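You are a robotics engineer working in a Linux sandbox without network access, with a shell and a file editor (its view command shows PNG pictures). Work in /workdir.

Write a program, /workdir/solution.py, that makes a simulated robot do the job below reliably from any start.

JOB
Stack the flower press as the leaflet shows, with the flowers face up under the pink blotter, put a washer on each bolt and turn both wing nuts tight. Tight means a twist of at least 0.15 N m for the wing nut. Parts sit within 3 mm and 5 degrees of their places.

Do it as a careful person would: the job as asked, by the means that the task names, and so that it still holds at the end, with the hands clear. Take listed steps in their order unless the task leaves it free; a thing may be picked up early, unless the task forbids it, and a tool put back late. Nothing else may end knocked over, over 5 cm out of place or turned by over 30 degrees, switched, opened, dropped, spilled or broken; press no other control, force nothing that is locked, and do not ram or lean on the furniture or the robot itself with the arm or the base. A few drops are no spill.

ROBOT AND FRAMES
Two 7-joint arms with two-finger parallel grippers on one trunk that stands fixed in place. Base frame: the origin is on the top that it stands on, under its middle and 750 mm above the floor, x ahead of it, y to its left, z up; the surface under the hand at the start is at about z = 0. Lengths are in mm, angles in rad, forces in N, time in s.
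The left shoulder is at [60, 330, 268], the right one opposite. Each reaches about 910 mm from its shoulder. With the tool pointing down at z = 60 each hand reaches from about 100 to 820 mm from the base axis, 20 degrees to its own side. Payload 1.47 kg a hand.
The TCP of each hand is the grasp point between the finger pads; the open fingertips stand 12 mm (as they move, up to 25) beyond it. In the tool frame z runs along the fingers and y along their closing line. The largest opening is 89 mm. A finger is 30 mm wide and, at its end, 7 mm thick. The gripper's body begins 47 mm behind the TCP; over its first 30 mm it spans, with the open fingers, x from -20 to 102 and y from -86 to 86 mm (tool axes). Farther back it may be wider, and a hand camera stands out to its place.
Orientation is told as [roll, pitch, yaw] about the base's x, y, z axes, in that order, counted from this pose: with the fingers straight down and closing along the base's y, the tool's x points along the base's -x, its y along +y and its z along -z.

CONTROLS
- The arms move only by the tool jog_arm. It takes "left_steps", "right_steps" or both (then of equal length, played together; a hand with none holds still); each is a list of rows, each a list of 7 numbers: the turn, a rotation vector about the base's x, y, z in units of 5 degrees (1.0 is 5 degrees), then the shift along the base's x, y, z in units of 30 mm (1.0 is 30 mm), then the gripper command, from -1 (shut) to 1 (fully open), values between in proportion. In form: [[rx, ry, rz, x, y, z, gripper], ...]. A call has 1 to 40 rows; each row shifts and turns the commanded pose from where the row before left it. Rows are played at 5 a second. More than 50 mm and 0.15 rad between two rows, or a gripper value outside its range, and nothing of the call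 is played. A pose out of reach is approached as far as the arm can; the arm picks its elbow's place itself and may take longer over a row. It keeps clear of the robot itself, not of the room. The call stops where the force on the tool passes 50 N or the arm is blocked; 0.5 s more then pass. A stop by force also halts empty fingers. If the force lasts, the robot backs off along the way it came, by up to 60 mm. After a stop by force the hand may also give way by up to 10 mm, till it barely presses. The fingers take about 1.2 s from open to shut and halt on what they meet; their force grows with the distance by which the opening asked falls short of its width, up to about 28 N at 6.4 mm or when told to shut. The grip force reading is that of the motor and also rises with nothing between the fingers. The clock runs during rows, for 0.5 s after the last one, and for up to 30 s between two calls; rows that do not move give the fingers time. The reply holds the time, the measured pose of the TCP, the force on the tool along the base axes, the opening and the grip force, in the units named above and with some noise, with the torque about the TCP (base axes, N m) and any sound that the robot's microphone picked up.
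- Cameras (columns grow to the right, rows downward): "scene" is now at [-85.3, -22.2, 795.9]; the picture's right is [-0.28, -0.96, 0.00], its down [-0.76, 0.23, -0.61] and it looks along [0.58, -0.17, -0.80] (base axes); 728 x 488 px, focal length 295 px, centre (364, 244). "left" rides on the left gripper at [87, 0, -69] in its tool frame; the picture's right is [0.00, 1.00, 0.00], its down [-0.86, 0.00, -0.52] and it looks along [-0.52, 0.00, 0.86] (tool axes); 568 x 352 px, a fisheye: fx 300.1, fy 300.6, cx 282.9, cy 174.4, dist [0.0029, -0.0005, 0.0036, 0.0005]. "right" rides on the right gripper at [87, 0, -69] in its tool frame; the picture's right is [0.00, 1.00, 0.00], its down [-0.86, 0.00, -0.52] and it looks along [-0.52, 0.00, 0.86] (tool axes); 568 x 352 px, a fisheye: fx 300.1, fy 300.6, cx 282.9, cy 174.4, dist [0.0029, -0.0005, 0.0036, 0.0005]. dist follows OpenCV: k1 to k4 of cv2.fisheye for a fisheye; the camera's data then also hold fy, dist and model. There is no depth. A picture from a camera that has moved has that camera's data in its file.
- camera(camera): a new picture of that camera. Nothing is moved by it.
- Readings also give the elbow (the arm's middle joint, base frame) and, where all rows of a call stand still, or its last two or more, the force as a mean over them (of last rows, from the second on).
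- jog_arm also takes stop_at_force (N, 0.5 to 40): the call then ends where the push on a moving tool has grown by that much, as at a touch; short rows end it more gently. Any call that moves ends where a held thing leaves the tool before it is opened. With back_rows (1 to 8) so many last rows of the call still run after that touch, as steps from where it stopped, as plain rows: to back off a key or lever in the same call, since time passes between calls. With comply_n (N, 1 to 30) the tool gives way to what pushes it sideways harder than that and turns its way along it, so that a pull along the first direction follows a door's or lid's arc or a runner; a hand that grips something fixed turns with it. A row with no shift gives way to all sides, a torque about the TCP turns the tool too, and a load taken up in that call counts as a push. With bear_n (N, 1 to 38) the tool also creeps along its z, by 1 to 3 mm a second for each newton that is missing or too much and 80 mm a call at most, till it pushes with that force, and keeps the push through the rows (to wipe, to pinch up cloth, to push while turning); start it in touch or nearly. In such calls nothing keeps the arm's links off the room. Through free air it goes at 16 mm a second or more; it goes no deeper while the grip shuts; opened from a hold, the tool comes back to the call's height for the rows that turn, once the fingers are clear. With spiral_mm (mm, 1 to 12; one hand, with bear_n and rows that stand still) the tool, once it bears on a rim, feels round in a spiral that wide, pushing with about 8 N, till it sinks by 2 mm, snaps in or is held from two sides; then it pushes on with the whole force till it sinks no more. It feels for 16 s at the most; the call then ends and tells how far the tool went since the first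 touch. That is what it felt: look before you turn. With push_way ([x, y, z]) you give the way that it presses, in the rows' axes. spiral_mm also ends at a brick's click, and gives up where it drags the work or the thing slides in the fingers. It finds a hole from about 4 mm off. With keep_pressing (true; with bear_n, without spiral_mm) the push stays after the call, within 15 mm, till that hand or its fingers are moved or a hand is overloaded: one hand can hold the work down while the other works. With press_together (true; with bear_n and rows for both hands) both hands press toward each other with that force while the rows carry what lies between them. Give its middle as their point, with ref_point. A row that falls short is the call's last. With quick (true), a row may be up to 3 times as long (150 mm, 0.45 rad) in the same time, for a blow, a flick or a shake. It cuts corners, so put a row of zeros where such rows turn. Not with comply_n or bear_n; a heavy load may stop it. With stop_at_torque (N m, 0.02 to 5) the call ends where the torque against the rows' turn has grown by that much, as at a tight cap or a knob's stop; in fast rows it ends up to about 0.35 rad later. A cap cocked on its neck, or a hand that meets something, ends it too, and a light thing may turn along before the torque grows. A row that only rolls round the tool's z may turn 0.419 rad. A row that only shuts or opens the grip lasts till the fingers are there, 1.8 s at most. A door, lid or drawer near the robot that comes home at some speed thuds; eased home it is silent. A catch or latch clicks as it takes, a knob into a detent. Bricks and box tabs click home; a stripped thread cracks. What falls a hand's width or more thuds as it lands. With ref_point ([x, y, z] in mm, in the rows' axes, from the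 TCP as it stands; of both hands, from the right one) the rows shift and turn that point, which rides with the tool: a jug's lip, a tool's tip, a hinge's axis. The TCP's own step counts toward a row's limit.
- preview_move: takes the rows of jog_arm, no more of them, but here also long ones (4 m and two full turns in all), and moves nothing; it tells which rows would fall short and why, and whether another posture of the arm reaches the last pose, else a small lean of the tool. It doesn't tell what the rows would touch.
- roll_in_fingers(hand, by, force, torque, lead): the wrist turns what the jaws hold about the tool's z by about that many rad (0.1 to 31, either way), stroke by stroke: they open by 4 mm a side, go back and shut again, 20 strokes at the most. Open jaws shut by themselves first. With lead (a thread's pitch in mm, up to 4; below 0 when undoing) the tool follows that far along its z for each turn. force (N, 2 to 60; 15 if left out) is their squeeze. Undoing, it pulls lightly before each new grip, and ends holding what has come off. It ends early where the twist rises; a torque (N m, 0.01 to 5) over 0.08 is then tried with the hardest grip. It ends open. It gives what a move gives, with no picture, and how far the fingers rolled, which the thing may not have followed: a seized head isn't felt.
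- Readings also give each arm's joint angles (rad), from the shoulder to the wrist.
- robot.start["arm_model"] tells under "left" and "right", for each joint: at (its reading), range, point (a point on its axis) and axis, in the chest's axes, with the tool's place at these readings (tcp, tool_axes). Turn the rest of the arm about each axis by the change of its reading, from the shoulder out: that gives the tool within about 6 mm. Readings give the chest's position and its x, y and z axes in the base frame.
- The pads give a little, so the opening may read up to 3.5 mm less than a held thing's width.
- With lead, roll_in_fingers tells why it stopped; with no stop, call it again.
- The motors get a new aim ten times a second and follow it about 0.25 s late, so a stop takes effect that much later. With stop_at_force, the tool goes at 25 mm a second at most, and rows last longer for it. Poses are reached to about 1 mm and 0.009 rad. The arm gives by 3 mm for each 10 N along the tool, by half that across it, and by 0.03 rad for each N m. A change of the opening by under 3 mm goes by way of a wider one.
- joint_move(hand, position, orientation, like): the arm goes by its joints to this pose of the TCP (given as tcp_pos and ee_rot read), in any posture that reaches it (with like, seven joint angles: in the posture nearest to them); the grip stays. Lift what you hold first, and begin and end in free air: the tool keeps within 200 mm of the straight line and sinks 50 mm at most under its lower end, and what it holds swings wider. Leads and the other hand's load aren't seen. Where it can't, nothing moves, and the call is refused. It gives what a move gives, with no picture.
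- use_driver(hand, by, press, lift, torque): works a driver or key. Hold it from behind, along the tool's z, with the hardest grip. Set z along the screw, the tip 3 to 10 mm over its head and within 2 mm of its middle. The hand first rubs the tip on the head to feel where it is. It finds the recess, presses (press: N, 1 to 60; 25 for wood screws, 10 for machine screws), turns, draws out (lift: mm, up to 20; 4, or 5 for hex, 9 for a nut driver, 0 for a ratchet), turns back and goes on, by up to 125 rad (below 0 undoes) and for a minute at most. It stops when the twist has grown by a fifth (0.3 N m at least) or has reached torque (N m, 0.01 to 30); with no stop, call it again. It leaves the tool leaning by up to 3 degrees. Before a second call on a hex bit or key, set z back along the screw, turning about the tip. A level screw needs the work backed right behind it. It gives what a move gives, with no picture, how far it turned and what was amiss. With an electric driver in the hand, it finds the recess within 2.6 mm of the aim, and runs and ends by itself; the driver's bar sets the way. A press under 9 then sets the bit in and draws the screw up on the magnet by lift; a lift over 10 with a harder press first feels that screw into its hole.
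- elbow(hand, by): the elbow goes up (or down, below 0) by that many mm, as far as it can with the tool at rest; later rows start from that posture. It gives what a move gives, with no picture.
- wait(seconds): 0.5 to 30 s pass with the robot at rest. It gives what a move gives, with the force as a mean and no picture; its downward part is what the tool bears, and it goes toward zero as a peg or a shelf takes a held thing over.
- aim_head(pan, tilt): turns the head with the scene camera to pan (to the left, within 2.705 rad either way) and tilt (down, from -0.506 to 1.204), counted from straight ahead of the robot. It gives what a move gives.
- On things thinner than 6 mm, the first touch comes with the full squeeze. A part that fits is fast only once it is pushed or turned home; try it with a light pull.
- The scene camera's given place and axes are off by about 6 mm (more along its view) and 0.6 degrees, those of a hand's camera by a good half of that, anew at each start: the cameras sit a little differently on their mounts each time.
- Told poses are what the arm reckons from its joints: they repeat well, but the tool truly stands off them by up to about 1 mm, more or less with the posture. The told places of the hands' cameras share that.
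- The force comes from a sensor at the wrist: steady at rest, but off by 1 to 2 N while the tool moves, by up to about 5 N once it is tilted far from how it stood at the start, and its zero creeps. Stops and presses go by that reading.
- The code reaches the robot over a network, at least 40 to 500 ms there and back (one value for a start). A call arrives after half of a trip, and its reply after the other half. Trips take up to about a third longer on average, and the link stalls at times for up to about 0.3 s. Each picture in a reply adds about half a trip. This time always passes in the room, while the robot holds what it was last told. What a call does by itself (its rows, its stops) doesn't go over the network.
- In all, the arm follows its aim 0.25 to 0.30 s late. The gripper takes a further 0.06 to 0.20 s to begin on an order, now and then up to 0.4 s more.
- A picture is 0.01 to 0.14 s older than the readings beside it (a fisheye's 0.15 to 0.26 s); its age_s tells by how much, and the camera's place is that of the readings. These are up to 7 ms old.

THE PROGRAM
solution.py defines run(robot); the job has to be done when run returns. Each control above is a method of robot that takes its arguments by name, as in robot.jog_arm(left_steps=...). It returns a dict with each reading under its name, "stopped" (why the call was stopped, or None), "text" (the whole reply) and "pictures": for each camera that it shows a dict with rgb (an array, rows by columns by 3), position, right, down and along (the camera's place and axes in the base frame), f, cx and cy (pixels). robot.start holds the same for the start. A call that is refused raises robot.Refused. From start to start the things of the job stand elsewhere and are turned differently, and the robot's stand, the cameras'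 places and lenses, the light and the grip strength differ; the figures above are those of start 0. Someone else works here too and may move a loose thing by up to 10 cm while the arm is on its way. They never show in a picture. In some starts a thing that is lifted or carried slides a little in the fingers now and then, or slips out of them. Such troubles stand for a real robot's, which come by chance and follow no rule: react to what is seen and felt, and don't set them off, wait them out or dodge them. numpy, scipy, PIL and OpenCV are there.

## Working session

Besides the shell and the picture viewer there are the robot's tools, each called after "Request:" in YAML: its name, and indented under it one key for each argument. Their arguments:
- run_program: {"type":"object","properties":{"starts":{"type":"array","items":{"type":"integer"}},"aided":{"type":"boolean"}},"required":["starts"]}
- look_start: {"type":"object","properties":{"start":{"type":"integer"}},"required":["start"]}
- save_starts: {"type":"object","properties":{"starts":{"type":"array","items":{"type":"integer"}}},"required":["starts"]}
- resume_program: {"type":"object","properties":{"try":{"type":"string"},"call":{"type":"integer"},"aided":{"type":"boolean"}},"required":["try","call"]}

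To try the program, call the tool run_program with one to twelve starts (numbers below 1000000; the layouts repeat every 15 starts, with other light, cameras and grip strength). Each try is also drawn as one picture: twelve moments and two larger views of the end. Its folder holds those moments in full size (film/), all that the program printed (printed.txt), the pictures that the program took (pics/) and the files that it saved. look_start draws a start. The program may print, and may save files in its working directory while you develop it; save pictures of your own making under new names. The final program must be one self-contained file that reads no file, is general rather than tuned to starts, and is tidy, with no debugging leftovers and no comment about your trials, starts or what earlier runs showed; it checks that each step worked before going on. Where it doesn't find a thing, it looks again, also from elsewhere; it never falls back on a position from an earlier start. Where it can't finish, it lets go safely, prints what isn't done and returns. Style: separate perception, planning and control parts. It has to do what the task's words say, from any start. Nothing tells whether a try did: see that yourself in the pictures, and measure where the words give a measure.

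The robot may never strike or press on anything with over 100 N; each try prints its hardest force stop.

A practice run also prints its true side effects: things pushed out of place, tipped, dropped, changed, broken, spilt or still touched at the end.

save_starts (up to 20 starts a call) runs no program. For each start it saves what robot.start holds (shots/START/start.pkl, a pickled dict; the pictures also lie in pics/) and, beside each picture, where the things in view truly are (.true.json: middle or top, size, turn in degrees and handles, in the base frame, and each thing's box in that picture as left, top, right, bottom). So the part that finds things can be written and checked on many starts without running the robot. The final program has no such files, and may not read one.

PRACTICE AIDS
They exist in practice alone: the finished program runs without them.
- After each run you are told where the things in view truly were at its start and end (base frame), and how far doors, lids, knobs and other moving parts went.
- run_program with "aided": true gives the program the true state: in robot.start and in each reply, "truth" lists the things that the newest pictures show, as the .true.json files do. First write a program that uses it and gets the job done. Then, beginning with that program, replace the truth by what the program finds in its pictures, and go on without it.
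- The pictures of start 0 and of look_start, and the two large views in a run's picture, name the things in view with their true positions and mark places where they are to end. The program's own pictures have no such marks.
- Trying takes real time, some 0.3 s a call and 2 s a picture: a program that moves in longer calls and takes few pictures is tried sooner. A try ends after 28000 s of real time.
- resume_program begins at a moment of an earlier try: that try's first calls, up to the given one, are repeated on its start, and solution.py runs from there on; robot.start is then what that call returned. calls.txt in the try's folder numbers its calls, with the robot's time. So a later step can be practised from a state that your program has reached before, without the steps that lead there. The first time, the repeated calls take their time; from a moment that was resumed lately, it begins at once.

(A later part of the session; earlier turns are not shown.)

```bash
cd /workdir; tail -qn1 runs/016_start*/out.txt; sed -n 1,135p runs/016_start0/out.txt | cut -c1-200
```

```text
real 1009
real 3262
real 1240
real 3785
real 4013
real 860
===== calibrating the left camera t 0.0 real 0
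   . 10 r n5 (436.0 -269.7 233.6 | -0.2 21.8 179.9) w0.0/0.0 F[0.2, -0.1, 0.1] Tz-0.02 J1 23 ey -387 ['views_from_above', 'survey']   
   pic 0 right ['views_from_above', 'survey']
   . 12 r n8 (435.6 -70.1 233.7 | -0.2 21.8 179.9) w0.0/0.0 F[0.2, -0.1, 0.3] Tz-0.02 J1 29 ey -331 ['views_from_above', 'survey']   
   pic 1 right ['views_from_above', 'survey']
   . 16 l n5 (435.0 269.8 233.9 | 0.1 22.1 -179.9) w0.0/0.0 F[-0.5, -0.1, 0.3] Tz0.01 J1 25 ey 392 ['views_from_above', 'survey']   
   pic 2 left ['views_from_above', 'survey']
   . 18 l n8 (435.4 69.6 233.9 | 0.1 22.1 -179.9) w0.0/0.0 F[-0.3, 0.0, 0.3] Tz0.00 J1 30 ey 333 ['views_from_above', 'survey']   
   pic 3 left ['views_from_above', 'survey']
 > read_scene #0 mat (453.7 24.5 0.0 | -0.0 0.0 -0.7) leaf (270.5 62.0 0.0 | 0.0 -27.0 2.0)
      None
      pink blotter (458.1 220.4 9.7 | 0.1 -0.4 89.2) s0.72
      flower blotter (372.4 221.5 9.3 | -0.1 -0.6 88.9) s0.63
      spacer (532.2 -173.1 13.5 | 0.5 0.0 89.4) s0.66
      top (446.2 -172.2 14.0 | 1.7 0.1 89.4) s0.58
      washer (526.0 74.6 9.7 | -5.6 -0.5 0.0) s0.65
      washer (524.8 -25.6 9.0 | -3.0 -1.3 0.0) s0.64
      nut (558.6 236.9 -1.0 | 0.0 0.0 150.0) s0.63
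      nut (631.8 97.0 -7.0 | 0.0 0.0 0.0) s0.68 cpu 4.5
   . 26 l n5 (434.6 269.8 233.6 | -0.5 21.8 179.7) w0.0/0.0 F[-0.1, -0.4, 0.2] Tz0.02 J1 23 ey 387 ['views_from_above', 'calibrate']   
   pic 4 left ['views_from_above', 'calibrate']
   . 29 l n8 (434.3 69.4 233.4 | -0.4 21.8 179.9) w0.0/0.0 F[-0.2, -0.1, -0.1] Tz0.01 J1 29 ey 331 ['views_from_above', 'calibrate']   
   pic 5 left ['views_from_above', 'calibrate']
   . 34 l n19 (457.3 221.3 149.4 | -0.4 0.0 88.9) w0.0/0.0 F[0.1, -0.4, 0.2] Tz0.01 J1 34 ey 332 ['travel', 'calibrate']   
   pic 6 left ['calibrate', 'attempt']
   . 36 l n7 (402.1 221.8 94.7 | -0.4 0.0 88.9) w0.0/0.0 F[-0.3, 0.0, 0.2] Tz0.00 J1 34 ey 339 ['travel', 'calibrate']   
   pic 7 left ['calibrate', 'attempt']
   . 39 l n8 (512.3 220.1 94.4 | -0.4 0.0 88.9) w0.0/0.0 F[-0.1, -0.3, 0.0] Tz0.00 J1 37 ey 284 ['travel', 'calibrate']   
   pic 8 left ['calibrate', 'attempt']
   . 43 l n16 (438.1 221.1 92.5 | -0.3 -0.1 179.3) w0.0/0.0 F[0.3, -0.1, 0.2] Tz0.01 J1 42 ey 320 ['travel', 'calibrate']   
   pic 9 left ['calibrate', 'attempt']
   . 47 l n16 (458.4 221.5 92.0 | -0.3 -0.2 -91.0) w0.0/0.0 F[0.0, -0.1, -0.3] Tz0.00 J1 40 ey 308 ['travel', 'calibrate']   
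   pic 10 left ['calibrate', 'attempt']
 > calibrate_mount #1 [(-0.0 4.7 -5.8 | -0.2 -0.0 0.1), (453.0 220.7 16.0 | 0.0 0.0 89.2), 0.16] cpu 0.0
===== calibrating the right camera t 47.4 real 51
   . 49 l n5 (458.5 221.9 210.9 | -0.3 -0.2 -91.0) w0.0/0.0 F[-0.5, -0.2, 0.4] Tz0.00 J1 44 ey 354 ['lift', 'park']   
   . 54 r n5 (435.4 -271.2 233.7 | -0.2 21.8 -179.9) w0.0/0.0 F[0.2, 0.1, -0.1] Tz-0.03 J1 23 ey -388 ['views_from_above', 'calibrate']   
   pic 11 right ['views_from_above', 'calibrate']
   . 57 r n8 (435.1 -70.9 233.5 | -0.2 21.8 -179.8) w0.0/0.0 F[-0.1, -0.2, -0.2] Tz-0.01 J1 29 ey -332 ['views_from_above', 'calibrate']   
   pic 12 right ['views_from_above', 'calibrate']
   . 62 r n18 (531.8 -175.0 148.9 | -0.2 0.0 -90.7) w0.0/0.0 F[0.0, 0.0, -0.1] Tz0.00 J1 28 ey -289 ['travel', 'calibrate']   
   pic 13 right ['calibrate', 'attempt']
   . 64 r n7 (586.6 -175.8 94.5 | -0.2 0.0 -90.8) w0.0/0.0 F[0.2, 0.0, -0.2] Tz0.01 J1 28 ey -261 ['travel', 'calibrate']   
   pic 14 right ['calibrate', 'attempt']
   . 67 r n8 (476.3 -174.1 94.3 | -0.2 0.0 -90.8) w0.0/0.0 F[-0.2, 0.1, 0.0] Tz0.00 J1 32 ey -292 ['travel', 'calibrate']   
   pic 15 right ['calibrate', 'attempt']
   . 71 r n16 (511.5 -174.6 91.8 | -0.4 -0.2 179.5) w0.0/0.0 F[0.1, 0.1, -0.3] Tz0.00 J1 37 ey -273 ['travel', 'calibrate']   
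   pic 16 right ['calibrate', 'attempt']
   . 75 r n16 (532.2 -174.2 91.6 | -0.4 -0.1 89.7) w0.0/0.0 F[0.0, 0.0, -0.3] Tz0.01 J1 49 ey -246 ['travel', 'calibrate']   
   pic 17 right ['calibrate', 'attempt']
 > calibrate_mount #2 [(-2.8 -1.1 -2.8 | 0.0 -0.2 0.3), (533.9 -169.7 16.0 | 0.0 0.0 89.1), 0.14] cpu 0.0
===== placing the base t 75.2 real 86
   . 77 r n5 (531.5 -174.0 210.2 | -0.4 -0.1 89.2) w0.0/0.0 F[0.2, 0.0, -0.4] Tz-0.01 J1 52 ey -287 ['lift', 'park']   
   . 81 r n5 (435.0 -270.1 233.2 | 0.1 21.6 -179.7) w0.0/0.0 F[0.3, -0.2, -0.2] Tz0.00 J1 24 ey -389 ['views_from_above', 'survey']   
   pic 18 right ['views_from_above', 'survey']
   . 84 r n8 (434.8 -70.0 233.7 | 0.1 21.6 -179.7) w0.0/0.0 F[0.1, -0.2, -0.2] Tz-0.01 J1 30 ey -332 ['views_from_above', 'survey']   
   pic 19 right ['views_from_above', 'survey']
   . 87 l n5 (435.1 270.9 233.1 | -0.2 21.9 179.8) w0.0/0.0 F[-0.4, 0.0, 0.4] Tz0.00 J1 24 ey 389 ['views_from_above', 'survey']   
   pic 20 left ['views_from_above', 'survey']
   . 89 l n8 (435.2 70.3 233.4 | -0.2 21.9 179.8) w0.0/0.0 F[-0.1, -0.1, 0.2] Tz0.00 J1 29 ey 332 ['views_from_above', 'survey']   
   pic 21 left ['views_from_above', 'survey']
 > read_scene #3 mat (450.6 25.9 -0.0 | -0.0 -0.0 -0.8) leaf (269.6 60.0 0.0 | 0.0 -27.0 0.0)
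      None
      pink blotter (453.5 220.9 16.7 | 0.5 -0.0 89.2) s0.97
      spacer (362.1 -166.9 16.6 | 0.5 -0.6 88.8) s0.98
      spacer (533.8 -169.6 16.5 | -0.0 -0.5 89.3) s0.99
      top (447.9 -168.3 17.0 | 0.5 -0.2 89.1) s0.98
      top (345.5 53.3 14.8 | -1.3 0.3 103.9) s0.73
      washer (519.9 -24.7 16.5 | -3.7 -1.0 0.0) s0.95
      washer (521.3 74.8 16.3 | -5.9 -0.1 0.0) s0.88
      washer (648.5 175.7 8.8 | -19.8 -2.8 0.5) s0.54
      nut (553.9 237.0 6.0 | 0.0 0.0 150.0) s0.77
      nut (628.8 97.4 -1.0 | 0.0 0.0 0.0) s0.79
      nut (367.5 206.0 15.9 | 27.8 48.4 95.2) s0.61 cpu 4.0
   . 97 r n5 (435.5 -269.4 233.0 | 0.2 21.6 179.8) w0.0/0.0 F[0.1, 0.0, -0.1] Tz-0.02 J1 23 ey -386 ['views_from_above', 'survey']   
   pic 22 right ['views_from_above', 'survey']
   . 99 r n8 (435.4 -69.3 233.1 | 0.2 22.1 179.9) w0.0/0.0 F[0.4, -0.2, -0.4] Tz-0.01 J1 28 ey -330 ['views_from_above', 'survey']   
   pic 23 right ['views_from_above', 'survey']
   . 103 l n5 (434.9 269.9 232.9 | -0.1 22.2 -180.0) w0.0/0.0 F[0.1, -0.1, 0.2] Tz0.00 J1 23 ey 386 ['views_from_above', 'survey']   
   pic 24 left ['views_from_above', 'survey']
   . 105 l n8 (435.1 69.8 232.8 | -0.1 22.2 -180.0) w0.0/0.0 F[0.2, 0.0, 0.3] Tz-0.01 J1 31 ey 333 ['views_from_above', 'survey']   
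   pic 25 left ['views_from_above', 'survey']
   . 109 r n6 (395.0 -329.7 183.6 | 0.0 21.8 -179.9) w0.0/0.0 F[0.0, 0.0, -0.3] Tz-0.03 J1 17 ey -392 ['views_from_above', 'survey']   
   pic 26 right ['views_from_above', 'survey']
   . 112 r n7 (395.1 -169.3 183.2 | 0.0 21.8 -179.8) w0.0/0.0 F[0.0, 0.1, -0.4] Tz-0.03 J1 27 ey -370 ['views_from_above', 'survey']   
   pic 27 right ['views_from_above', 'survey']
   . 112 r n2 (395.3 -169.7 209.6 | 0.0 21.8 -179.9) w0.0/0.0 F[0.0, 0.2, 0.0] Tz-0.03 J1 28 ey -379 ['lift', 'park']   
   . 117 l n6 (395.4 329.4 183.7 | 0.0 21.7 -180.0) w0.0/0.0 F[-0.1, -0.3, 0.2] Tz0.01 J1 17 ey 395 ['views_from_above', 'survey']   
   pic 28 left ['views_from_above', 'survey']
   . 119 l n7 (395.1 169.9 183.1 | 0.0 21.6 -180.0) w0.0/0.0 F[-0.2, -0.3, 0.2] Tz0.01 J1 27 ey 369 ['views_from_above', 'survey']   
   pic 29 left ['views_from_above', 'survey']
 > read_scene #4 mat (450.6 27.0 -0.0 | -0.0 -0.0 -0.9) leaf (267.6 58.0 0.0 | 0.0 -27.0 0.0)
      None
      spacer (362.0 -166.9 16.7 | 0.4 -0.4 89.0) s0.97
      pink blotter (453.3 220.9 16.3 | 0.1 0.1 89.2) s0.96
      spacer (533.6 -169.6 16.5 | 0.3 -0.4 89.2) s0.97
      flower blotter (367.5 222.1 16.4 | 0.9 0.1 89.2) s0.96
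      top (344.9 52.9 14.1 | -1.0 -0.2 103.7) s0.77
      top (447.7 -168.2 16.8 | 0.3 -0.3 89.1) s0.97
      washer (521.1 74.9 16.1 | -1.8 0.5 -0.0) s0.94
      washer (519.7 -24.9 16.3 | -2.4 -0.0 0.0) s0.94
      nut (553.9 237.0 5.0 | 0.0 0.0 150.0) s0.76
      nut (626.7 98.5 0.3 | 15.7 8.9 1.2) s0.78 cpu 8.6
## Trouble with placing the base: the base is not to be seen.
   . 128 l n2 (394.9 170.0 210.3 | 0.2 21.9 -180.0) w0.0/0.0 F[-0.1, -0.3, -0.1] Tz0.01 J1 28 ey 379 ['lift', 'park']   
   . 131 r n5 (434.8 -269.9 233.8 | 0.2 21.7 180.0) w0.0/0.0 F[0.1, -0.1, -0.3] Tz-0.02 J1 24 ey -390 ['views_from_above', 'survey']   
   pic 30 right ['views_from_above', 'survey']
   . 134 r n8 (434.8 -69.9 234.0 | 0.2 21.7 180.0) w0.0/0.0 F[-0.3, -0.2, 0.0] Tz-0.02 J1 30 ey -332 ['views_from_above', 'survey']   
   pic 31 right ['views_from_above', 'survey']
   . 137 l n5 (435.9 269.1 232.8 | -0.2 21.8 179.8) w0.0/0.0 F[-0.2, -0.3, 0.2] Tz0.02 J1 24 ey 390 ['views_from_above', 'survey']   
   pic 32 left ['views_from_above', 'survey']
   . 139 l n8 (435.7 68.9 233.2 | -0.2 21.8 179.8) w0.0/0.0 F[-0.1, -0.2, -0.2] Tz0.00 J1 30 ey 332 ['views_from_above', 'survey']   
   pic 33 left ['views_from_above', 'survey']
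 > read_scene #5 mat (450.8 25.8 -0.0 | -0.0 -0.0 -0.8) leaf (268.8 56.0 0.0 | -0.0 -27.0 -1.0)
      None
      spacer (362.2 -167.0 16.5 | 0.4 -0.6 89.0) s0.99
      spacer (534.0 -169.5 16.5 | 0.1 -0.5 89.3) s0.98
      pink blotter (453.5 220.7 17.0 | -0.0 -0.1 89.2) s0.96
      top (448.0 -168.2 17.0 | 0.5 -0.3 89.1) s0.98
      top (345.5 53.3 14.6 | -1.5 -0.2 103.6) s0.74
      washer (520.0 -24.5 16.7 | -3.0 -0.1 0.0) s0.99
      washer (521.3 74.9 16.7 | -4.2 -2.7 0.1) s0.91
      nut (553.7 237.4 6.0 | 0.0 0.0 150.0) s0.74
      nut (628.4 96.9 -0.0 | 0.0 0.0 0.0) s0.80
      nut (368.3 205.6 17.9 | 27.8 48.4 95.2) s0.61 cpu 4.7
   . 147 r n5 (435.1 -270.0 233.9 | 0.2 22.1 179.8) w0.0/0.0 F[0.1, 0.0, -0.3] Tz-0.03 J1 23 ey -387 ['views_from_above', 'survey']   
   pic 34 right ['views_from_above', 'survey']
   . 150 r n8 (434.7 -70.0 233.1 | 0.2 22.0 179.9) w0.0/0.0 F[0.1, 0.0, 0.0] Tz-0.02 J1 28 ey -331 ['views_from_above', 'survey']   
   pic 35 right ['views_from_above', 'survey']
   . 153 l n5 (435.1 269.7 233.8 | 0.0 21.9 -179.9) w0.0/0.0 F[-0.1, 0.0, 0.5] Tz0.00 J1 23 ey 387 ['views_from_above', 'survey']   
   pic 36 left ['views_from_above', 'survey']
   . 155 l n8 (434.6 70.1 233.5 | 0.0 21.9 -179.9) w0.0/0.0 F[-0.1, -0.2, 0.1] Tz0.01 J1 29 ey 331 ['views_from_above', 'survey']   
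   pic 37 left ['views_from_above', 'survey']
 > read_scene #6 mat (450.6 26.2 -0.0 | -0.0 -0.0 -0.8) leaf (269.6 60.0 0.0 | 0.0 -27.0 0.0)
      None
```

View /workdir/runs/016_start0/film.png

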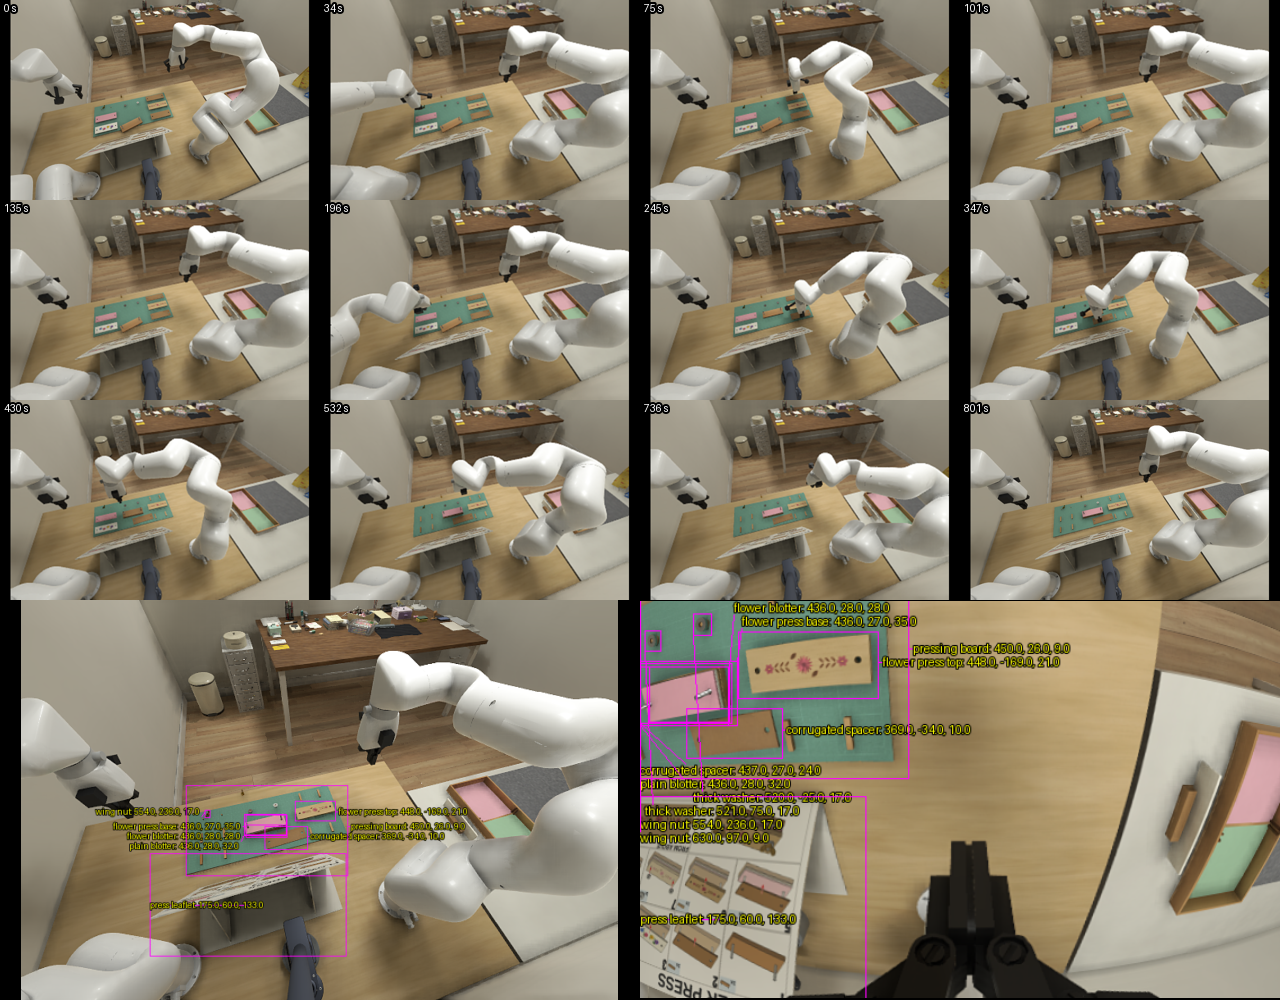

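```bash
cd /workdir; grep "=====" runs/016_start10/out.txt; cat > dev/tr.sh <<'E'
#!/bin/sh
# usage: tr.sh run before  -> context of each trouble
grep -n -B${2:-8} "^## Trouble" /workdir/runs/$1/out.txt | grep -v "   pic " | sed "s/ J1 [-0-9]* ey [-0-9]*//; s/'//g" | cut -c1-${3:-190}
E
chmod +x dev/tr.sh; dev/tr.sh 016_start0 12 | sed -n 12,75p
```

```text
===== calibrating the left camera t 0.0 real 0
===== calibrating the right camera t 48.7 real 59
===== placing the base t 76.5 real 97
===== layer 1, the spacer t 128.7 real 155
===== layer 2, the flower blotter t 195.0 real 234
===== layer 3, the pink blotter t 244.0 real 287
===== layer 4, the spacer t 287.2 real 339
===== layer 5, the top t 332.6 real 398
===== the left washer t 377.5 real 461
===== the right washer t 418.1 real 517
===== starting the left nut t 461.8 real 578
===== starting the right nut t 565.9 real 747
===== tightening the left nut t 622.8 real 838
===== tightening the right nut t 910.5 real 2086
===== trying the left nut again t 1197.3 real 3149
===== the last look t 1258.9 real 3256
103-      nut (626.7 98.5 0.3 | 15.7 8.9 1.2) s0.78 cpu 8.6
104:## Trouble with placing the base: the base is not to be seen.
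--
216-   . 253 r n4 (362.0 -167.6 43.9 | 0.1 -0.1 -90.9) w49.9/45.5 F[0.3, 0.0, -0.7] Tz-0.01 [lift, close_on]   
217-   . 254 r n2 (361.8 -168.0 69.1 | 0.1 -0.1 -90.9) w49.9/45.5 F[0.3, -0.2, -0.3] Tz-0.01 [lift, fetch]   
219- > fit_held #16 spacer (362.0 -167.3 50.7 | -0.0 0.0 89.0) s0.85 cpu 0.0
220-   . 257 r n11 (481.2 39.1 93.9 | 0.2 0.2 -90.0) w49.9/45.5 F[0.4, -0.2, -0.3] Tz0.00 [travel, sight_bolts]   
222- > fit_held #17 spacer (481.4 39.5 76.1 | 0.0 0.0 89.9) s0.84 cpu 0.0
223-   . 260 r n9 (390.4 -84.5 94.3 | 0.3 -0.1 -90.1) w49.9/45.5 F[0.2, 0.1, -0.2] Tz0.00 [travel, sight_bolts]   
225- > fit_held #18 spacer (390.4 -84.3 69.5 | -0.0 0.0 89.7) s0.86 cpu 1.0
226- > fit_bolts #19 (436.2 28.2 8.0 | 0.0 0.0 89.3) cpu 0.0
227-   . 263 r n10 (419.0 -13.5 95.8 | 0.1 -0.1 -90.1) w43.2/45.5 F[-0.2, 0.3, -0.6] Tz-0.01 [thread, lay_on_stack]  stopped in row 6 (right hand): the held thing left the tool; the commande
228:## Trouble with layer 1, the spacer: the spacer slipped out of the fingers.
--
253-      washer (521.1 74.9 16.3 | -3.4 -0.8 0.0) s0.89
254-      nut (554.3 236.3 7.0 | 0.0 0.0 150.0) s0.78
255-      nut (625.0 97.4 0.3 | 0.0 18.0 0.0) s0.78 cpu 5.2
256-   . 296 r n13 (392.6 -79.9 139.5 | 0.1 0.0 -179.9) w0.0/0.0 F[0.1, 0.2, -0.3] Tz0.00 [travel, close_views]   
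258-   . 298 r n7 (392.5 20.2 140.4 | 0.1 0.0 -179.9) w0.0/0.0 F[0.0, 0.1, -0.4] Tz0.00 [travel, close_views]   
260- > fit_part #22 spacer (399.9 -30.8 19.3 | -19.7 2.1 100.5) s0.93 cpu 0.1
261- > plan_grasps #23 [[12.06, grasp (11.2 -0.0 23.6 | -0.0 -2.2 -0.0) w50 o63 g1 sq1], [12.66, grasp (12.0 0.0 24.2 | -0.0 0.0 -0.0) w50 o63 g1 sq1], [14.06, grasp (11.2 -0.0 23.6 | -0.0 -
262- > plan_grasps #24 [[12.42, grasp (11.2 -0.0 23.6 | 0.0 2.2 180.0) w50 o63 g1 sq1], [13.00, grasp (12.0 0.0 24.2 | 0.0 0.0 180.0) w50 o63 g1 sq1], [14.16, grasp (11.2 -0.0 23.6 | -0.0 -2
263-   . 305 r n21 (382.7 -21.8 63.0 | 19.9 -0.2 -79.0) w63.4/63.0 F[0.1, 0.0, -0.4] Tz-0.04 [pick_up, fetch]   
265:## Trouble with layer 1, the spacer: the spacer has moved.
--
292-      nut (625.9 97.8 -0.7 | 0.0 18.0 0.0) s0.78 cpu 4.5
293-   . 339 r n13 (362.0 -83.9 139.5 | 0.0 -0.1 -180.0) w0.0/0.0 F[0.4, 0.1, -0.5] Tz0.00 [travel, close_views]   
295-   . 341 r n7 (362.3 16.4 139.6 | 0.0 -0.1 -180.0) w0.0/0.0 F[0.2, 0.3, -0.3] Tz0.00 [travel, close_views]   
297- > fit_part #27 spacer (369.6 -33.7 8.3 | -0.0 0.0 92.0) s0.99 cpu 0.1
298- > plan_grasps #28 [[16.59, grasp (24.0 0.0 23.3 | 0.0 0.0 0.0) w50 o59 g1 sq1], [16.67, grasp (24.0 0.0 23.4 | 0.0 0.0 0.0) w50 o59 g0 sq1], [18.93, grasp (24.0 0.0 23.3 | 0.0 0.0 0.0) 
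299- > plan_grasps #29 [[16.67, grasp (24.0 0.0 23.3 | 0.0 0.0 180.0) w50 o59 g1 sq1], [16.74, grasp (24.0 0.0 23.4 | 0.0 0.0 180.0) w50 o59 g0 sq1], [19.01, grasp (24.0 0.0 23.3 | 0.0 0.0 1
300-   . 347 r n17 (369.4 -9.5 56.1 | -0.0 -0.1 -88.0) w58.9/59.0 F[0.2, 0.2, -0.2] Tz0.00 [pick_up, fetch]   
302-   . 348 r n1 (368.1 -10.2 55.3 | -0.0 -0.1 -88.0) w58.9/59.0 F[0.4, 0.1, -0.2] Tz0.00 [settle, close_on]   
303-   . 350 r n7 (368.5 -10.4 35.5 | 0.1 -0.1 -88.0) w58.9/59.0 F[0.2, 0.3, 0.3] Tz0.00 [advance, close_on] {stop_at_force: 4.0} stopped in row 7 (right hand): the force on the tool changed
304:## Trouble with layer 1, the spacer: a finger met something on its way to the spacer.
--
482-      washer (519.8 -24.7 16.3 | -3.3 -0.1 0.0) s0.96
483-      washer (521.1 75.1 16.2 | -3.0 0.1 -0.0) s0.92
484-      nut (554.1 237.0 6.0 | 0.0 0.0 150.0) s0.78
485-      nut (628.6 97.1 -1.0 | 0.0 0.0 0.0) s0.78 cpu 12.7
486-   . 565 l n2 (395.2 168.9 210.2 | 0.1 21.8 179.7) w0.0/0.0 F[-0.1, -0.3, -0.2] Tz0.02 [lift, park]   
487-   . 570 r n13 (361.0 -83.4 139.8 | 0.1 0.0 -180.0) w0.0/0.0 F[0.4, 0.3, 0.1] Tz0.00 [travel, close_views]   
489-   . 572 r n7 (361.2 16.8 139.6 | 0.1 0.0 -180.0) w0.0/0.0 F[0.2, 0.3, 0.1] Tz0.00 [travel, close_views]   
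491- > fit_part #62 spacer (369.4 -33.6 8.1 | -0.0 0.0 92.0) s1.00 cpu 0.1
492- > plan_grasps #63 [] cpu 0.1
493- > plan_grasps #64 [] cpu 0.1
494:## Trouble with layer 4, the spacer: the fingers have no room at the spacer.
--
513-      top (447.9 -168.2 17.2 | 0.4 -0.2 89.0) s0.98
514-      washer (520.0 -24.8 16.3 | -4.0 -2.0 0.1) s0.96
515-      washer (521.2 74.9 16.3 | -4.6 0.4 -0.0) s0.91
516-      nut (554.6 236.8 6.0 | 0.0 0.0 150.0) s0.77
517-      nut (628.7 96.7 0.0 | 0.0 0.0 0.0) s0.81 cpu 6.0
518-   . 606 r n13 (362.2 -82.6 139.6 | 0.1 -0.5 180.0) w0.0/0.0 F[0.6, 0.3, 0.0] Tz0.01 [travel, close_views]   
520-   . 608 r n7 (362.0 17.2 139.8 | 0.0 -0.5 180.0) w0.0/0.0 F[0.3, 0.2, 0.1] Tz0.01 [travel, close_views]   
522- > fit_part #67 spacer (369.5 -33.8 7.9 | -0.0 0.0 92.0) s1.00 cpu 0.1
523- > plan_grasps #68 [] cpu 0.1
524- > plan_grasps #69 [] cpu 0.1
525:## Trouble with layer 4, the spacer: the fingers have no room at the spacer.
--
545-      washer (519.9 -24.8 16.3 | -3.5 -0.6 0.0) s0.98
546-      washer (521.2 74.7 16.3 | -6.9 -0.3 0.0) s0.89
547-      washer (648.6 175.9 9.4 | -22.5 -3.1 0.6) s0.54
548-      nut (554.7 236.4 7.0 | 0.0 0.0 150.0) s0.80
```

```bash
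cd /workdir; dev/tr.sh 016_start2 9; dev/tr.sh 016_start10 6;  dev/tr.sh 016_start4 10
```

```text
128-   . 213 r n13 (450.9 -43.1 72.2 | -0.4 -0.1 -87.1) w49.9/45.5 F[0.3, -0.4, 0.4] Tz0.01 [advance, thread] {stop_at_force: 2.5}  
129-   . 216 r n11 (450.8 -43.3 46.2 | -0.4 -0.1 -87.1) w49.9/45.5 F[0.1, -0.2, 0.2] Tz0.00 [advance, lay_on_stack] {stop_at_force: 4.0}  
130-   . 218 r n2 (451.0 -43.2 46.4 | -0.4 -0.1 -86.6) w62.1/61.9 F[0.2, -0.2, 0.2] Tz0.00 [set_opening, release]   
131-   . 220 r n3 (450.5 -43.5 86.0 | -0.4 -0.1 -86.6) w62.1/61.9 F[0.3, -0.5, -0.2] Tz0.01 [lift, lay_on_stack]   
132-   . 224 r n16 (440.5 -93.7 141.0 | -0.2 0.1 179.9) w0.0/0.0 F[0.1, -0.4, 0.2] Tz-0.01 [travel, close_views]   
134-   . 227 r n7 (439.7 6.1 140.9 | -0.2 0.1 179.9) w0.0/0.0 F[0.1, -0.2, 0.3] Tz0.00 [travel, close_views]   
136- > read_press #17 PRESS (448.4 -43.6 7.5 | 2.4 0.4 93.7) L0 w[] n[] s0.65 cpu 0.3
137:## Trouble with layer 1, the spacer: it does not lie flat on the stack.
--
404-   . 622 r n14 (530.9 -86.6 112.4 | -0.2 -0.3 180.0) w0.0/0.0 F[0.2, -0.7, -0.4] Tz-0.01 [travel, close_views]   
406-   . 626 r n7 (531.5 -7.2 111.9 | -0.2 -0.3 180.0) w0.0/0.0 F[-0.1, -0.8, -0.3] Tz-0.01 [travel, close_views]   
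408- > fit_part #76 nut (551.4 -48.3 8.2 | 0.0 0.0 34.8) s0.88 cpu 1.3
409- > plan_grasps #77 [[0.05, grasp (0.0 0.0 27.7 | 0.0 0.0 90.0) w32 o45 g0 sq1], [2.05, grasp (0.0 0.0 27.7 | 0.0 0.0 90.0) w32 o41 g0 sq1], [2.55, grasp (0.0 5.0 27.7 | 0.0 0.0 90.0) w32
410- > plan_grasps #78 [[1.10, grasp (0.0 0.0 27.7 | 0.0 0.0 90.0) w32 o45 g0 sq1], [1.37, grasp (0.0 0.0 27.7 | 0.0 0.0 -90.0) w32 o45 g0 sq1], [3.10, grasp (0.0 0.0 27.7 | 0.0 0.0 90.0) w3
411-   . 632 r n11 (551.6 -46.8 60.2 | 0.0 -0.4 125.2) w45.2/45.0 F[0.0, -0.8, -0.4] Tz0.00 [pick_up, fetch]   
413:## Trouble with starting the left nut: the nut has moved.
--
471-   . 732 r n13 (452.8 17.7 85.5 | 0.3 0.0 -14.6) w31.9/26.0 F[-0.7, -0.7, 0.2] Tz-0.01 [advance, thread] {stop_at_force: 2.0} stopped in row 11 (right hand): the force on the tool change
472-   . 740 r n37 (446.7 25.2 84.5 | 0.7 0.2 95.5) w31.9/26.0 F[-2.2, -1.4, 3.8] Tz-0.01 [turn_about, start_nut] {bear_n: 3}  
473-   . 742 r n2 (446.6 25.2 84.4 | 0.6 0.2 95.5) w44.1/43.9 F[-0.6, -0.5, -0.1] Tz0.00 [set_opening, release]   
474-   . 744 r n2 (447.2 24.7 113.6 | 0.4 0.1 95.4) w44.1/43.9 F[-0.1, -0.6, -0.1] Tz0.00 [lift, start_nut]   
475-   . 748 r n15 (442.7 6.4 138.7 | 0.2 -0.1 179.8) w0.0/0.0 F[-0.3, -0.5, -0.1] Tz-0.01 [travel, close_views]   
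477-   . 752 r n7 (442.5 -93.3 138.9 | 0.2 -0.1 179.8) w0.0/0.0 F[-0.3, -0.4, -0.2] Tz-0.01 [travel, close_views]   
479- > read_press #90 None cpu 0.1
480:## Trouble with starting the left nut: it is not on the bolt.
131-   . 168 r n3 (461.5 83.9 85.1 | 0.2 0.0 -87.9) w61.9/62.0 F[0.0, 0.1, 0.0] Tz0.00 [lift, lay_on_stack]   
132-   . 172 r n16 (453.3 134.7 139.4 | -0.1 0.0 180.0) w0.0/0.0 F[-0.2, -0.1, 0.0] Tz0.00 [travel, close_views]   
134-   . 174 r n7 (453.1 34.5 139.4 | -0.1 0.0 180.0) w0.0/0.0 F[-0.2, 0.0, 0.0] Tz0.00 [travel, close_views]   
136- > read_press #17 PRESS (459.0 83.3 7.9 | 2.1 0.4 93.1) L0 w[] n[] s0.68 cpu 0.2
137:## Trouble with layer 1, the spacer: it does not lie flat on the stack.
--
403- > fit_part #74 nut (379.5 141.5 7.6 | -0.0 -0.0 151.2) s0.88 cpu 1.1
404- > plan_grasps #75 [[1.19, grasp (0.0 0.0 27.7 | 0.0 0.0 -90.0) w32 o45 g0 sq1], [1.28, grasp (0.0 0.0 27.7 | 0.0 0.0 90.0) w32 o45 g0 sq1], [3.19, grasp (0.0 0.0 27.7 | 0.0 0.0 -90.0) w
405- > plan_grasps #76 [[0.00, grasp (0.0 0.0 27.7 | 0.0 0.0 90.0) w32 o45 g0 sq1], [2.00, grasp (0.0 0.0 27.7 | 0.0 0.0 90.0) w32 o41 g0 sq1], [2.50, grasp (0.0 5.0 27.7 | 0.0 0.0 90.0) w32
406-   . 476 l n20 (379.5 140.3 59.0 | 0.1 0.1 61.3) w44.9/45.0 F[-0.5, -0.2, -0.7] Tz0.01 [pick_up, fetch]   
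408:## Trouble with starting the left nut: the nut has moved.
407-   . 554 r n3 (371.6 -41.2 210.0 | 0.0 -0.1 -179.8) w0.0/0.0 F[0.3, 0.2, 0.2] Tz-0.02 [lift, park]   
408-   . 560 r n12 (446.2 -146.9 112.6 | -0.1 -0.4 -179.7) w0.0/0.0 F[0.2, 0.4, 0.2] Tz0.00 [travel, close_views]   
410-   . 562 r n7 (446.6 -66.9 112.4 | -0.1 -0.4 -179.7) w0.0/0.0 F[0.0, 0.3, 0.2] Tz-0.02 [travel, close_views]   
412- > fit_part #79 nut (464.9 -107.3 7.5 | -0.0 0.0 -32.7) s0.89 cpu 0.8
413- > plan_grasps #80 [[0.87, grasp (0.0 0.0 27.7 | 0.0 0.0 90.0) w32 o45 g0 sq1], [1.66, grasp (0.0 0.0 27.7 | 0.0 0.0 -90.0) w32 o45 g0 sq1], [2.87, grasp (0.0 0.0 27.7 | 0.0 0.0 90.0) w3
414- > plan_grasps #81 [[0.12, grasp (0.0 0.0 27.7 | 0.0 0.0 -90.0) w32 o45 g0 sq1], [2.12, grasp (0.0 0.0 27.7 | 0.0 0.0 -90.0) w32 o41 g0 sq1], [2.62, grasp (0.0 5.0 27.7 | 0.0 0.0 -90.0) 
415-   . 568 r n12 (464.3 -106.6 60.7 | 0.1 -0.2 -122.7) w45.3/45.0 F[0.3, 0.2, 0.3] Tz0.00 [pick_up, fetch]   
417:## Trouble with starting the left nut: the nut has moved.
--
447-   . 625 r n1 (481.6 -172.4 59.4 | -0.1 0.0 -126.0) w44.7/45.0 F[0.3, 0.3, 0.4] Tz-0.01 [settle, close_on]   
448-   . 626 r n1 (480.6 -171.2 59.2 | -0.1 0.0 -125.9) w44.7/45.0 F[0.2, 0.6, 0.2] Tz-0.01 [settle, close_on]   
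449-   . 627 r n1 (481.5 -172.8 59.1 | -0.1 0.0 -125.9) w44.7/45.0 F[0.2, 0.7, 0.0] Tz0.00 [settle, close_on]   
450-   . 629 r n8 (481.2 -172.1 35.2 | -0.1 0.0 -125.9) w44.7/45.0 F[0.0, 0.5, 0.2] Tz0.00 [advance, close_on] {stop_at_force: 4.0}  
451-   . 632 r n2 (481.1 -172.3 35.1 | -0.1 0.0 -126.2) w31.5/26.0 F[0.2, 0.5, 0.3] Tz0.00 [set_opening, close_on]   
452-   . 633 r n4 (481.1 -172.3 45.2 | -0.1 0.0 -126.2) w31.5/26.0 F[0.2, 0.2, 0.2] Tz-0.01 [lift, close_on]   
453-   . 635 r n2 (481.1 -172.3 70.2 | -0.1 0.0 -126.2) w31.5/26.0 F[0.3, 0.2, 0.3] Tz-0.01 [lift, fetch]   
455- > fit_held #87 nut (481.7 -171.8 43.3 | -0.0 0.0 144.9) s0.91 cpu 0.1
456-   . 638 r n19 (460.3 -104.8 99.3 | -0.2 -0.2 -76.7) w25.5/26.0 F[-0.4, 1.4, 0.4] Tz-0.02 [travel, sight_bolts]  stopped in row 9 (right hand): the held thing left the tool; the commande
457:## Trouble with starting the left nut: the nut slipped out of the fingers.
--
475-      PRESS (380.0 -91.2 7.5 | 0.3 -0.1 89.2) L5 w[-1, 1] n[] s0.82
476-      nut (473.5 -122.5 11.0 | 90.0 0.0 135.0) s0.75
477-      nut (614.0 -13.7 -3.0 | 0.0 0.0 120.0) s0.84 cpu 9.0
478-   . 682 r n12 (453.8 -162.3 111.1 | 0.1 -0.2 -179.6) w0.0/0.0 F[0.2, 0.3, -0.1] Tz-0.01 [travel, close_views]   
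480-   . 685 r n7 (453.5 -82.0 111.8 | 0.1 -0.2 -179.6) w0.0/0.0 F[-0.2, 0.2, 0.0] Tz-0.01 [travel, close_views]   
482- > fit_part #90 nut (475.8 -122.6 17.2 | 118.2 0.6 142.6) s0.81 cpu 1.0
483- > plan_grasps #91 [] cpu 0.0
484- > plan_grasps #92 [] cpu 0.0
485:## Trouble with starting the left nut: the fingers have no room at the nut.
```

```bash
cd /workdir; dev/tr.sh 016_start13 14 | head -48; grep -A14 "read_scene #[34] " runs/016_start7/out.txt | grep -v "^   [.p]"
```

```text
439-===== starting the right nut t 630.2 real 822
440-   . 632 l n3 (388.0 -38.7 207.8 | 0.2 0.0 180.0) w0.0/0.0 F[-0.2, -0.6, -0.5] Tz0.00 [lift, park]   
441-   . 638 l n15 (305.2 57.5 112.4 | 0.0 0.0 -180.0) w0.0/0.0 F[0.0, -0.6, -0.5] Tz0.00 [travel, close_views]   
443-   . 640 l n7 (305.5 -22.8 111.9 | -0.1 -0.1 -180.0) w0.0/0.0 F[0.0, -0.5, -0.4] Tz-0.01 [travel, close_views]   
445- > fit_part #82 nut (324.5 17.6 6.4 | 18.0 47.8 -155.1) s0.88 cpu 1.3
446- > plan_grasps #83 [[39.97, grasp (-15.4 4.3 26.3 | 47.8 -18.0 -90.0) w22 o45 g0 sq0], [41.97, grasp (-15.4 4.3 26.3 | 47.8 -18.0 -90.0) w22 o41 g0 sq0], [42.47, grasp (-15.4 9.1 24.7 | 
447- > plan_grasps #84 [[40.51, grasp (-15.4 4.3 26.3 | -47.8 18.0 90.0) w22 o45 g0 sq0], [42.09, grasp (-15.4 4.3 26.3 | 47.8 -18.0 -90.0) w22 o45 g0 sq0], [42.51, grasp (-15.4 4.3 26.3 | -
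448-   . 648 l n14 (315.5 16.7 59.4 | 0.0 -0.1 115.0) w45.2/45.0 F[-0.1, -0.7, -0.2] Tz0.00 [pick_up, fetch]   
450-   . 650 l n1 (314.4 18.3 58.5 | 0.0 0.0 115.0) w45.2/45.0 F[0.1, -0.8, -0.1] Tz0.00 [settle, close_on]   
451-   . 652 l n8 (314.7 18.3 34.7 | 0.0 -0.1 115.0) w45.2/45.0 F[0.1, -0.4, -0.4] Tz0.01 [advance, close_on] {stop_at_force: 4.0}  
452-   . 654 l n2 (314.6 18.4 34.7 | 0.0 -0.1 115.0) w15.1/15.5 F[0.0, -0.3, -0.2] Tz0.00 [set_opening, close_on]   
453:## Trouble with starting the right nut: the fingers missed the nut.
--
475-   . 702 l n7 (297.3 -27.1 111.5 | -0.1 -0.2 180.0) w0.0/0.0 F[-0.2, -0.3, -0.6] Tz-0.01 [travel, close_views]   
477- > fit_part #87 nut (319.4 16.0 2.3 | -9.9 -26.0 17.6) s0.91 cpu 1.2
478- > plan_grasps #88 [[36.04, grasp (9.9 -4.4 32.9 | 28.1 -23.3 82.9) w29 o45 g1 sq0], [36.53, grasp (9.1 -3.2 31.4 | 26.0 -9.9 90.0) w29 o45 g0 sq0], [38.04, grasp (9.9 -4.4 32.9 | 28.1 -
479- > plan_grasps #89 [[36.41, grasp (9.9 -4.4 32.9 | -28.1 23.3 -97.1) w29 o45 g1 sq0], [36.90, grasp (9.1 -3.2 31.4 | -26.0 9.9 -90.0) w29 o45 g0 sq0], [38.41, grasp (9.9 -4.4 32.9 | 28.1
480-   . 710 l n16 (315.5 9.0 59.2 | -0.2 -15.4 107.8) w44.8/45.0 F[-0.1, 0.0, -0.6] Tz0.00 [pick_up, fetch]   
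482-   . 711 l n1 (315.3 9.9 60.5 | -0.2 -15.4 108.8) w44.8/45.0 F[-0.3, -0.3, -0.7] Tz-0.02 [settle, close_on]   
483-   . 712 l n1 (316.3 11.1 59.3 | -0.2 -15.4 109.3) w44.8/45.0 F[-0.3, -0.1, -0.6] Tz-0.02 [settle, close_on]   
484-   . 715 l n7 (314.9 16.1 40.2 | -0.2 -15.4 109.3) w44.8/45.0 F[-0.1, -0.1, -0.8] Tz0.00 [advance, close_on] {stop_at_force: 4.0}  
485-   . 717 l n12 (314.1 17.5 34.6 | -0.2 -15.4 109.3) w44.8/45.0 F[-0.7, 0.5, 0.1] Tz0.00 [advance, close_on] {stop_at_force: 2.5} stopped in row 10 (left hand): the force on the tool chan
486-   . 718 l n1 (314.3 17.3 36.7 | -0.2 -15.3 109.3) w44.8/45.0 F[0.2, -0.2, -0.6] Tz0.00 [lift, close_on]   
487-   . 720 l n2 (314.3 17.4 36.6 | -0.2 -15.4 109.3) w22.9/22.8 F[0.2, -0.3, -0.9] Tz-0.01 [set_opening, close_on]   
488:## Trouble with starting the right nut: the fingers missed the nut.
--
503-   . 750 l n8 (434.9 71.4 232.9 | 0.2 22.0 -179.9) w0.0/0.0 F[-0.1, -0.1, -0.9] Tz0.00 [views_from_above, survey]   
505- > read_scene #91 mat (450.4 9.4 -0.0 | -0.0 -0.0 -0.0) leaf (271.2 -12.0 0.0 | -0.0 -27.0 -1.0)
506-      PRESS (383.2 18.4 -3.4 | 14.5 2.4 89.6) L5 w[-1, 1] n[1] s0.85
507-      washer (395.3 -53.4 46.1 | 1.2 -4.0 -0.0) s0.79
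508-      nut (312.2 35.7 2.3 | 20.0 -30.6 39.5) s0.68
509-      nut (396.3 70.5 52.0 | 0.0 0.0 105.0) s0.61 cpu 7.2
510-   . 765 l n14 (291.7 75.5 112.2 | 0.0 -0.3 -180.0) w0.0/0.0 F[-0.3, -0.2, -0.4] Tz-0.01 [travel, close_views]   
512-   . 768 l n7 (292.0 -3.8 111.7 | 0.0 -0.3 -180.0) w0.0/0.0 F[-0.3, -0.1, -0.6] Tz-0.01 [travel, close_views]   
514- > fit_part #92 nut (315.2 27.4 9.7 | 118.0 0.1 -120.4) s0.90 cpu 1.0
515- > plan_grasps #93 [] cpu 0.0
516- > plan_grasps #94 [] cpu 0.1
517:## Trouble with starting the right nut: the fingers have no room at the nut.
--
532-   . 799 l n8 (434.8 70.9 233.2 | -0.3 22.2 -179.8) w0.0/0.0 F[-0.5, -0.2, -0.4] Tz-0.01 [views_from_above, survey]   
534- > read_scene #96 mat (450.5 9.3 -0.0 | -0.0 -0.0 -0.0) leaf (269.2 -16.0 0.0 | -0.0 -27.0 -1.0)
535-      PRESS (383.5 18.4 -3.0 | 14.7 1.4 89.2) L5 w[-1, 1] n[1] s0.85
536-      washer (395.3 -53.6 46.0 | -4.1 -2.7 0.1) s0.74
537-      nut (315.1 27.6 5.2 | 108.0 0.0 -120.0) s0.73
538-      nut (396.0 71.4 53.0 | 0.0 0.0 105.0) s0.67 cpu 7.5
539-   . 813 l n14 (294.5 67.1 111.9 | 0.0 0.0 -180.0) w0.0/0.0 F[-0.2, 0.2, -0.3] Tz-0.01 [travel, close_views]   
541-   . 816 l n7 (295.4 -12.9 111.5 | -0.1 -0.1 -180.0) w0.0/0.0 F[-0.3, -0.2, -0.4] Tz-0.01 [travel, close_views]   
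543- > fit_part #97 nut (315.0 27.4 9.0 | 118.4 -0.5 -120.2) s0.93 cpu 1.2
 > read_scene #3 mat (449.9 -39.8 -0.0 | -0.0 0.0 0.0) leaf (268.9 -40.0 0.0 | 0.0 -27.0 0.0)
      None
      pink blotter (450.0 154.7 16.4 | -0.0 0.0 90.1) s0.99
      flower blotter (364.0 154.6 16.6 | 1.0 -0.1 89.9) s0.99
      spacer (535.9 -234.7 16.6 | 0.8 0.0 90.0) s1.00
      spacer (364.6 -234.8 16.8 | -0.6 -0.0 90.1) s1.00
      top (450.1 -234.8 16.7 | 0.1 -0.2 90.0) s0.96
      washer (520.1 -90.0 15.9 | -1.9 -1.4 0.0) s0.98
      washer (519.9 9.8 15.8 | -2.8 1.8 -0.0) s0.89
      nut (559.9 -120.0 6.0 | 0.0 0.0 105.0) s0.73
      nut (527.9 70.0 6.0 | 0.0 0.0 75.0) s0.69 cpu 3.8
--
 > read_scene #4 mat (450.1 -40.0 -0.0 | -0.0 -0.0 0.1) leaf (267.1 -42.0 0.0 | 0.0 -27.0 0.0)
      None
      flower blotter (364.1 154.5 16.4 | 0.6 -0.1 90.0) s0.97
      spacer (364.3 -235.0 16.5 | -0.3 -0.0 90.1) s0.99
      pink blotter (450.1 154.7 16.3 | 0.2 0.1 90.0) s0.94
      spacer (535.8 -234.9 16.4 | 0.4 -0.0 90.0) s1.00
      top (449.9 -234.9 16.5 | 0.3 -0.0 90.1) s0.97
      washer (520.0 -90.2 15.6 | -2.0 0.6 -0.0) s0.96
      washer (520.1 9.8 15.6 | -2.1 0.5 -0.0) s0.92
      nut (528.1 69.7 6.0 | 0.0 0.0 75.0) s0.73
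      nut (560.3 -120.2 6.0 | 0.0 0.0 105.0) s0.74 cpu 7.9
## Trouble with placing the base: the base is not to be seen.
```

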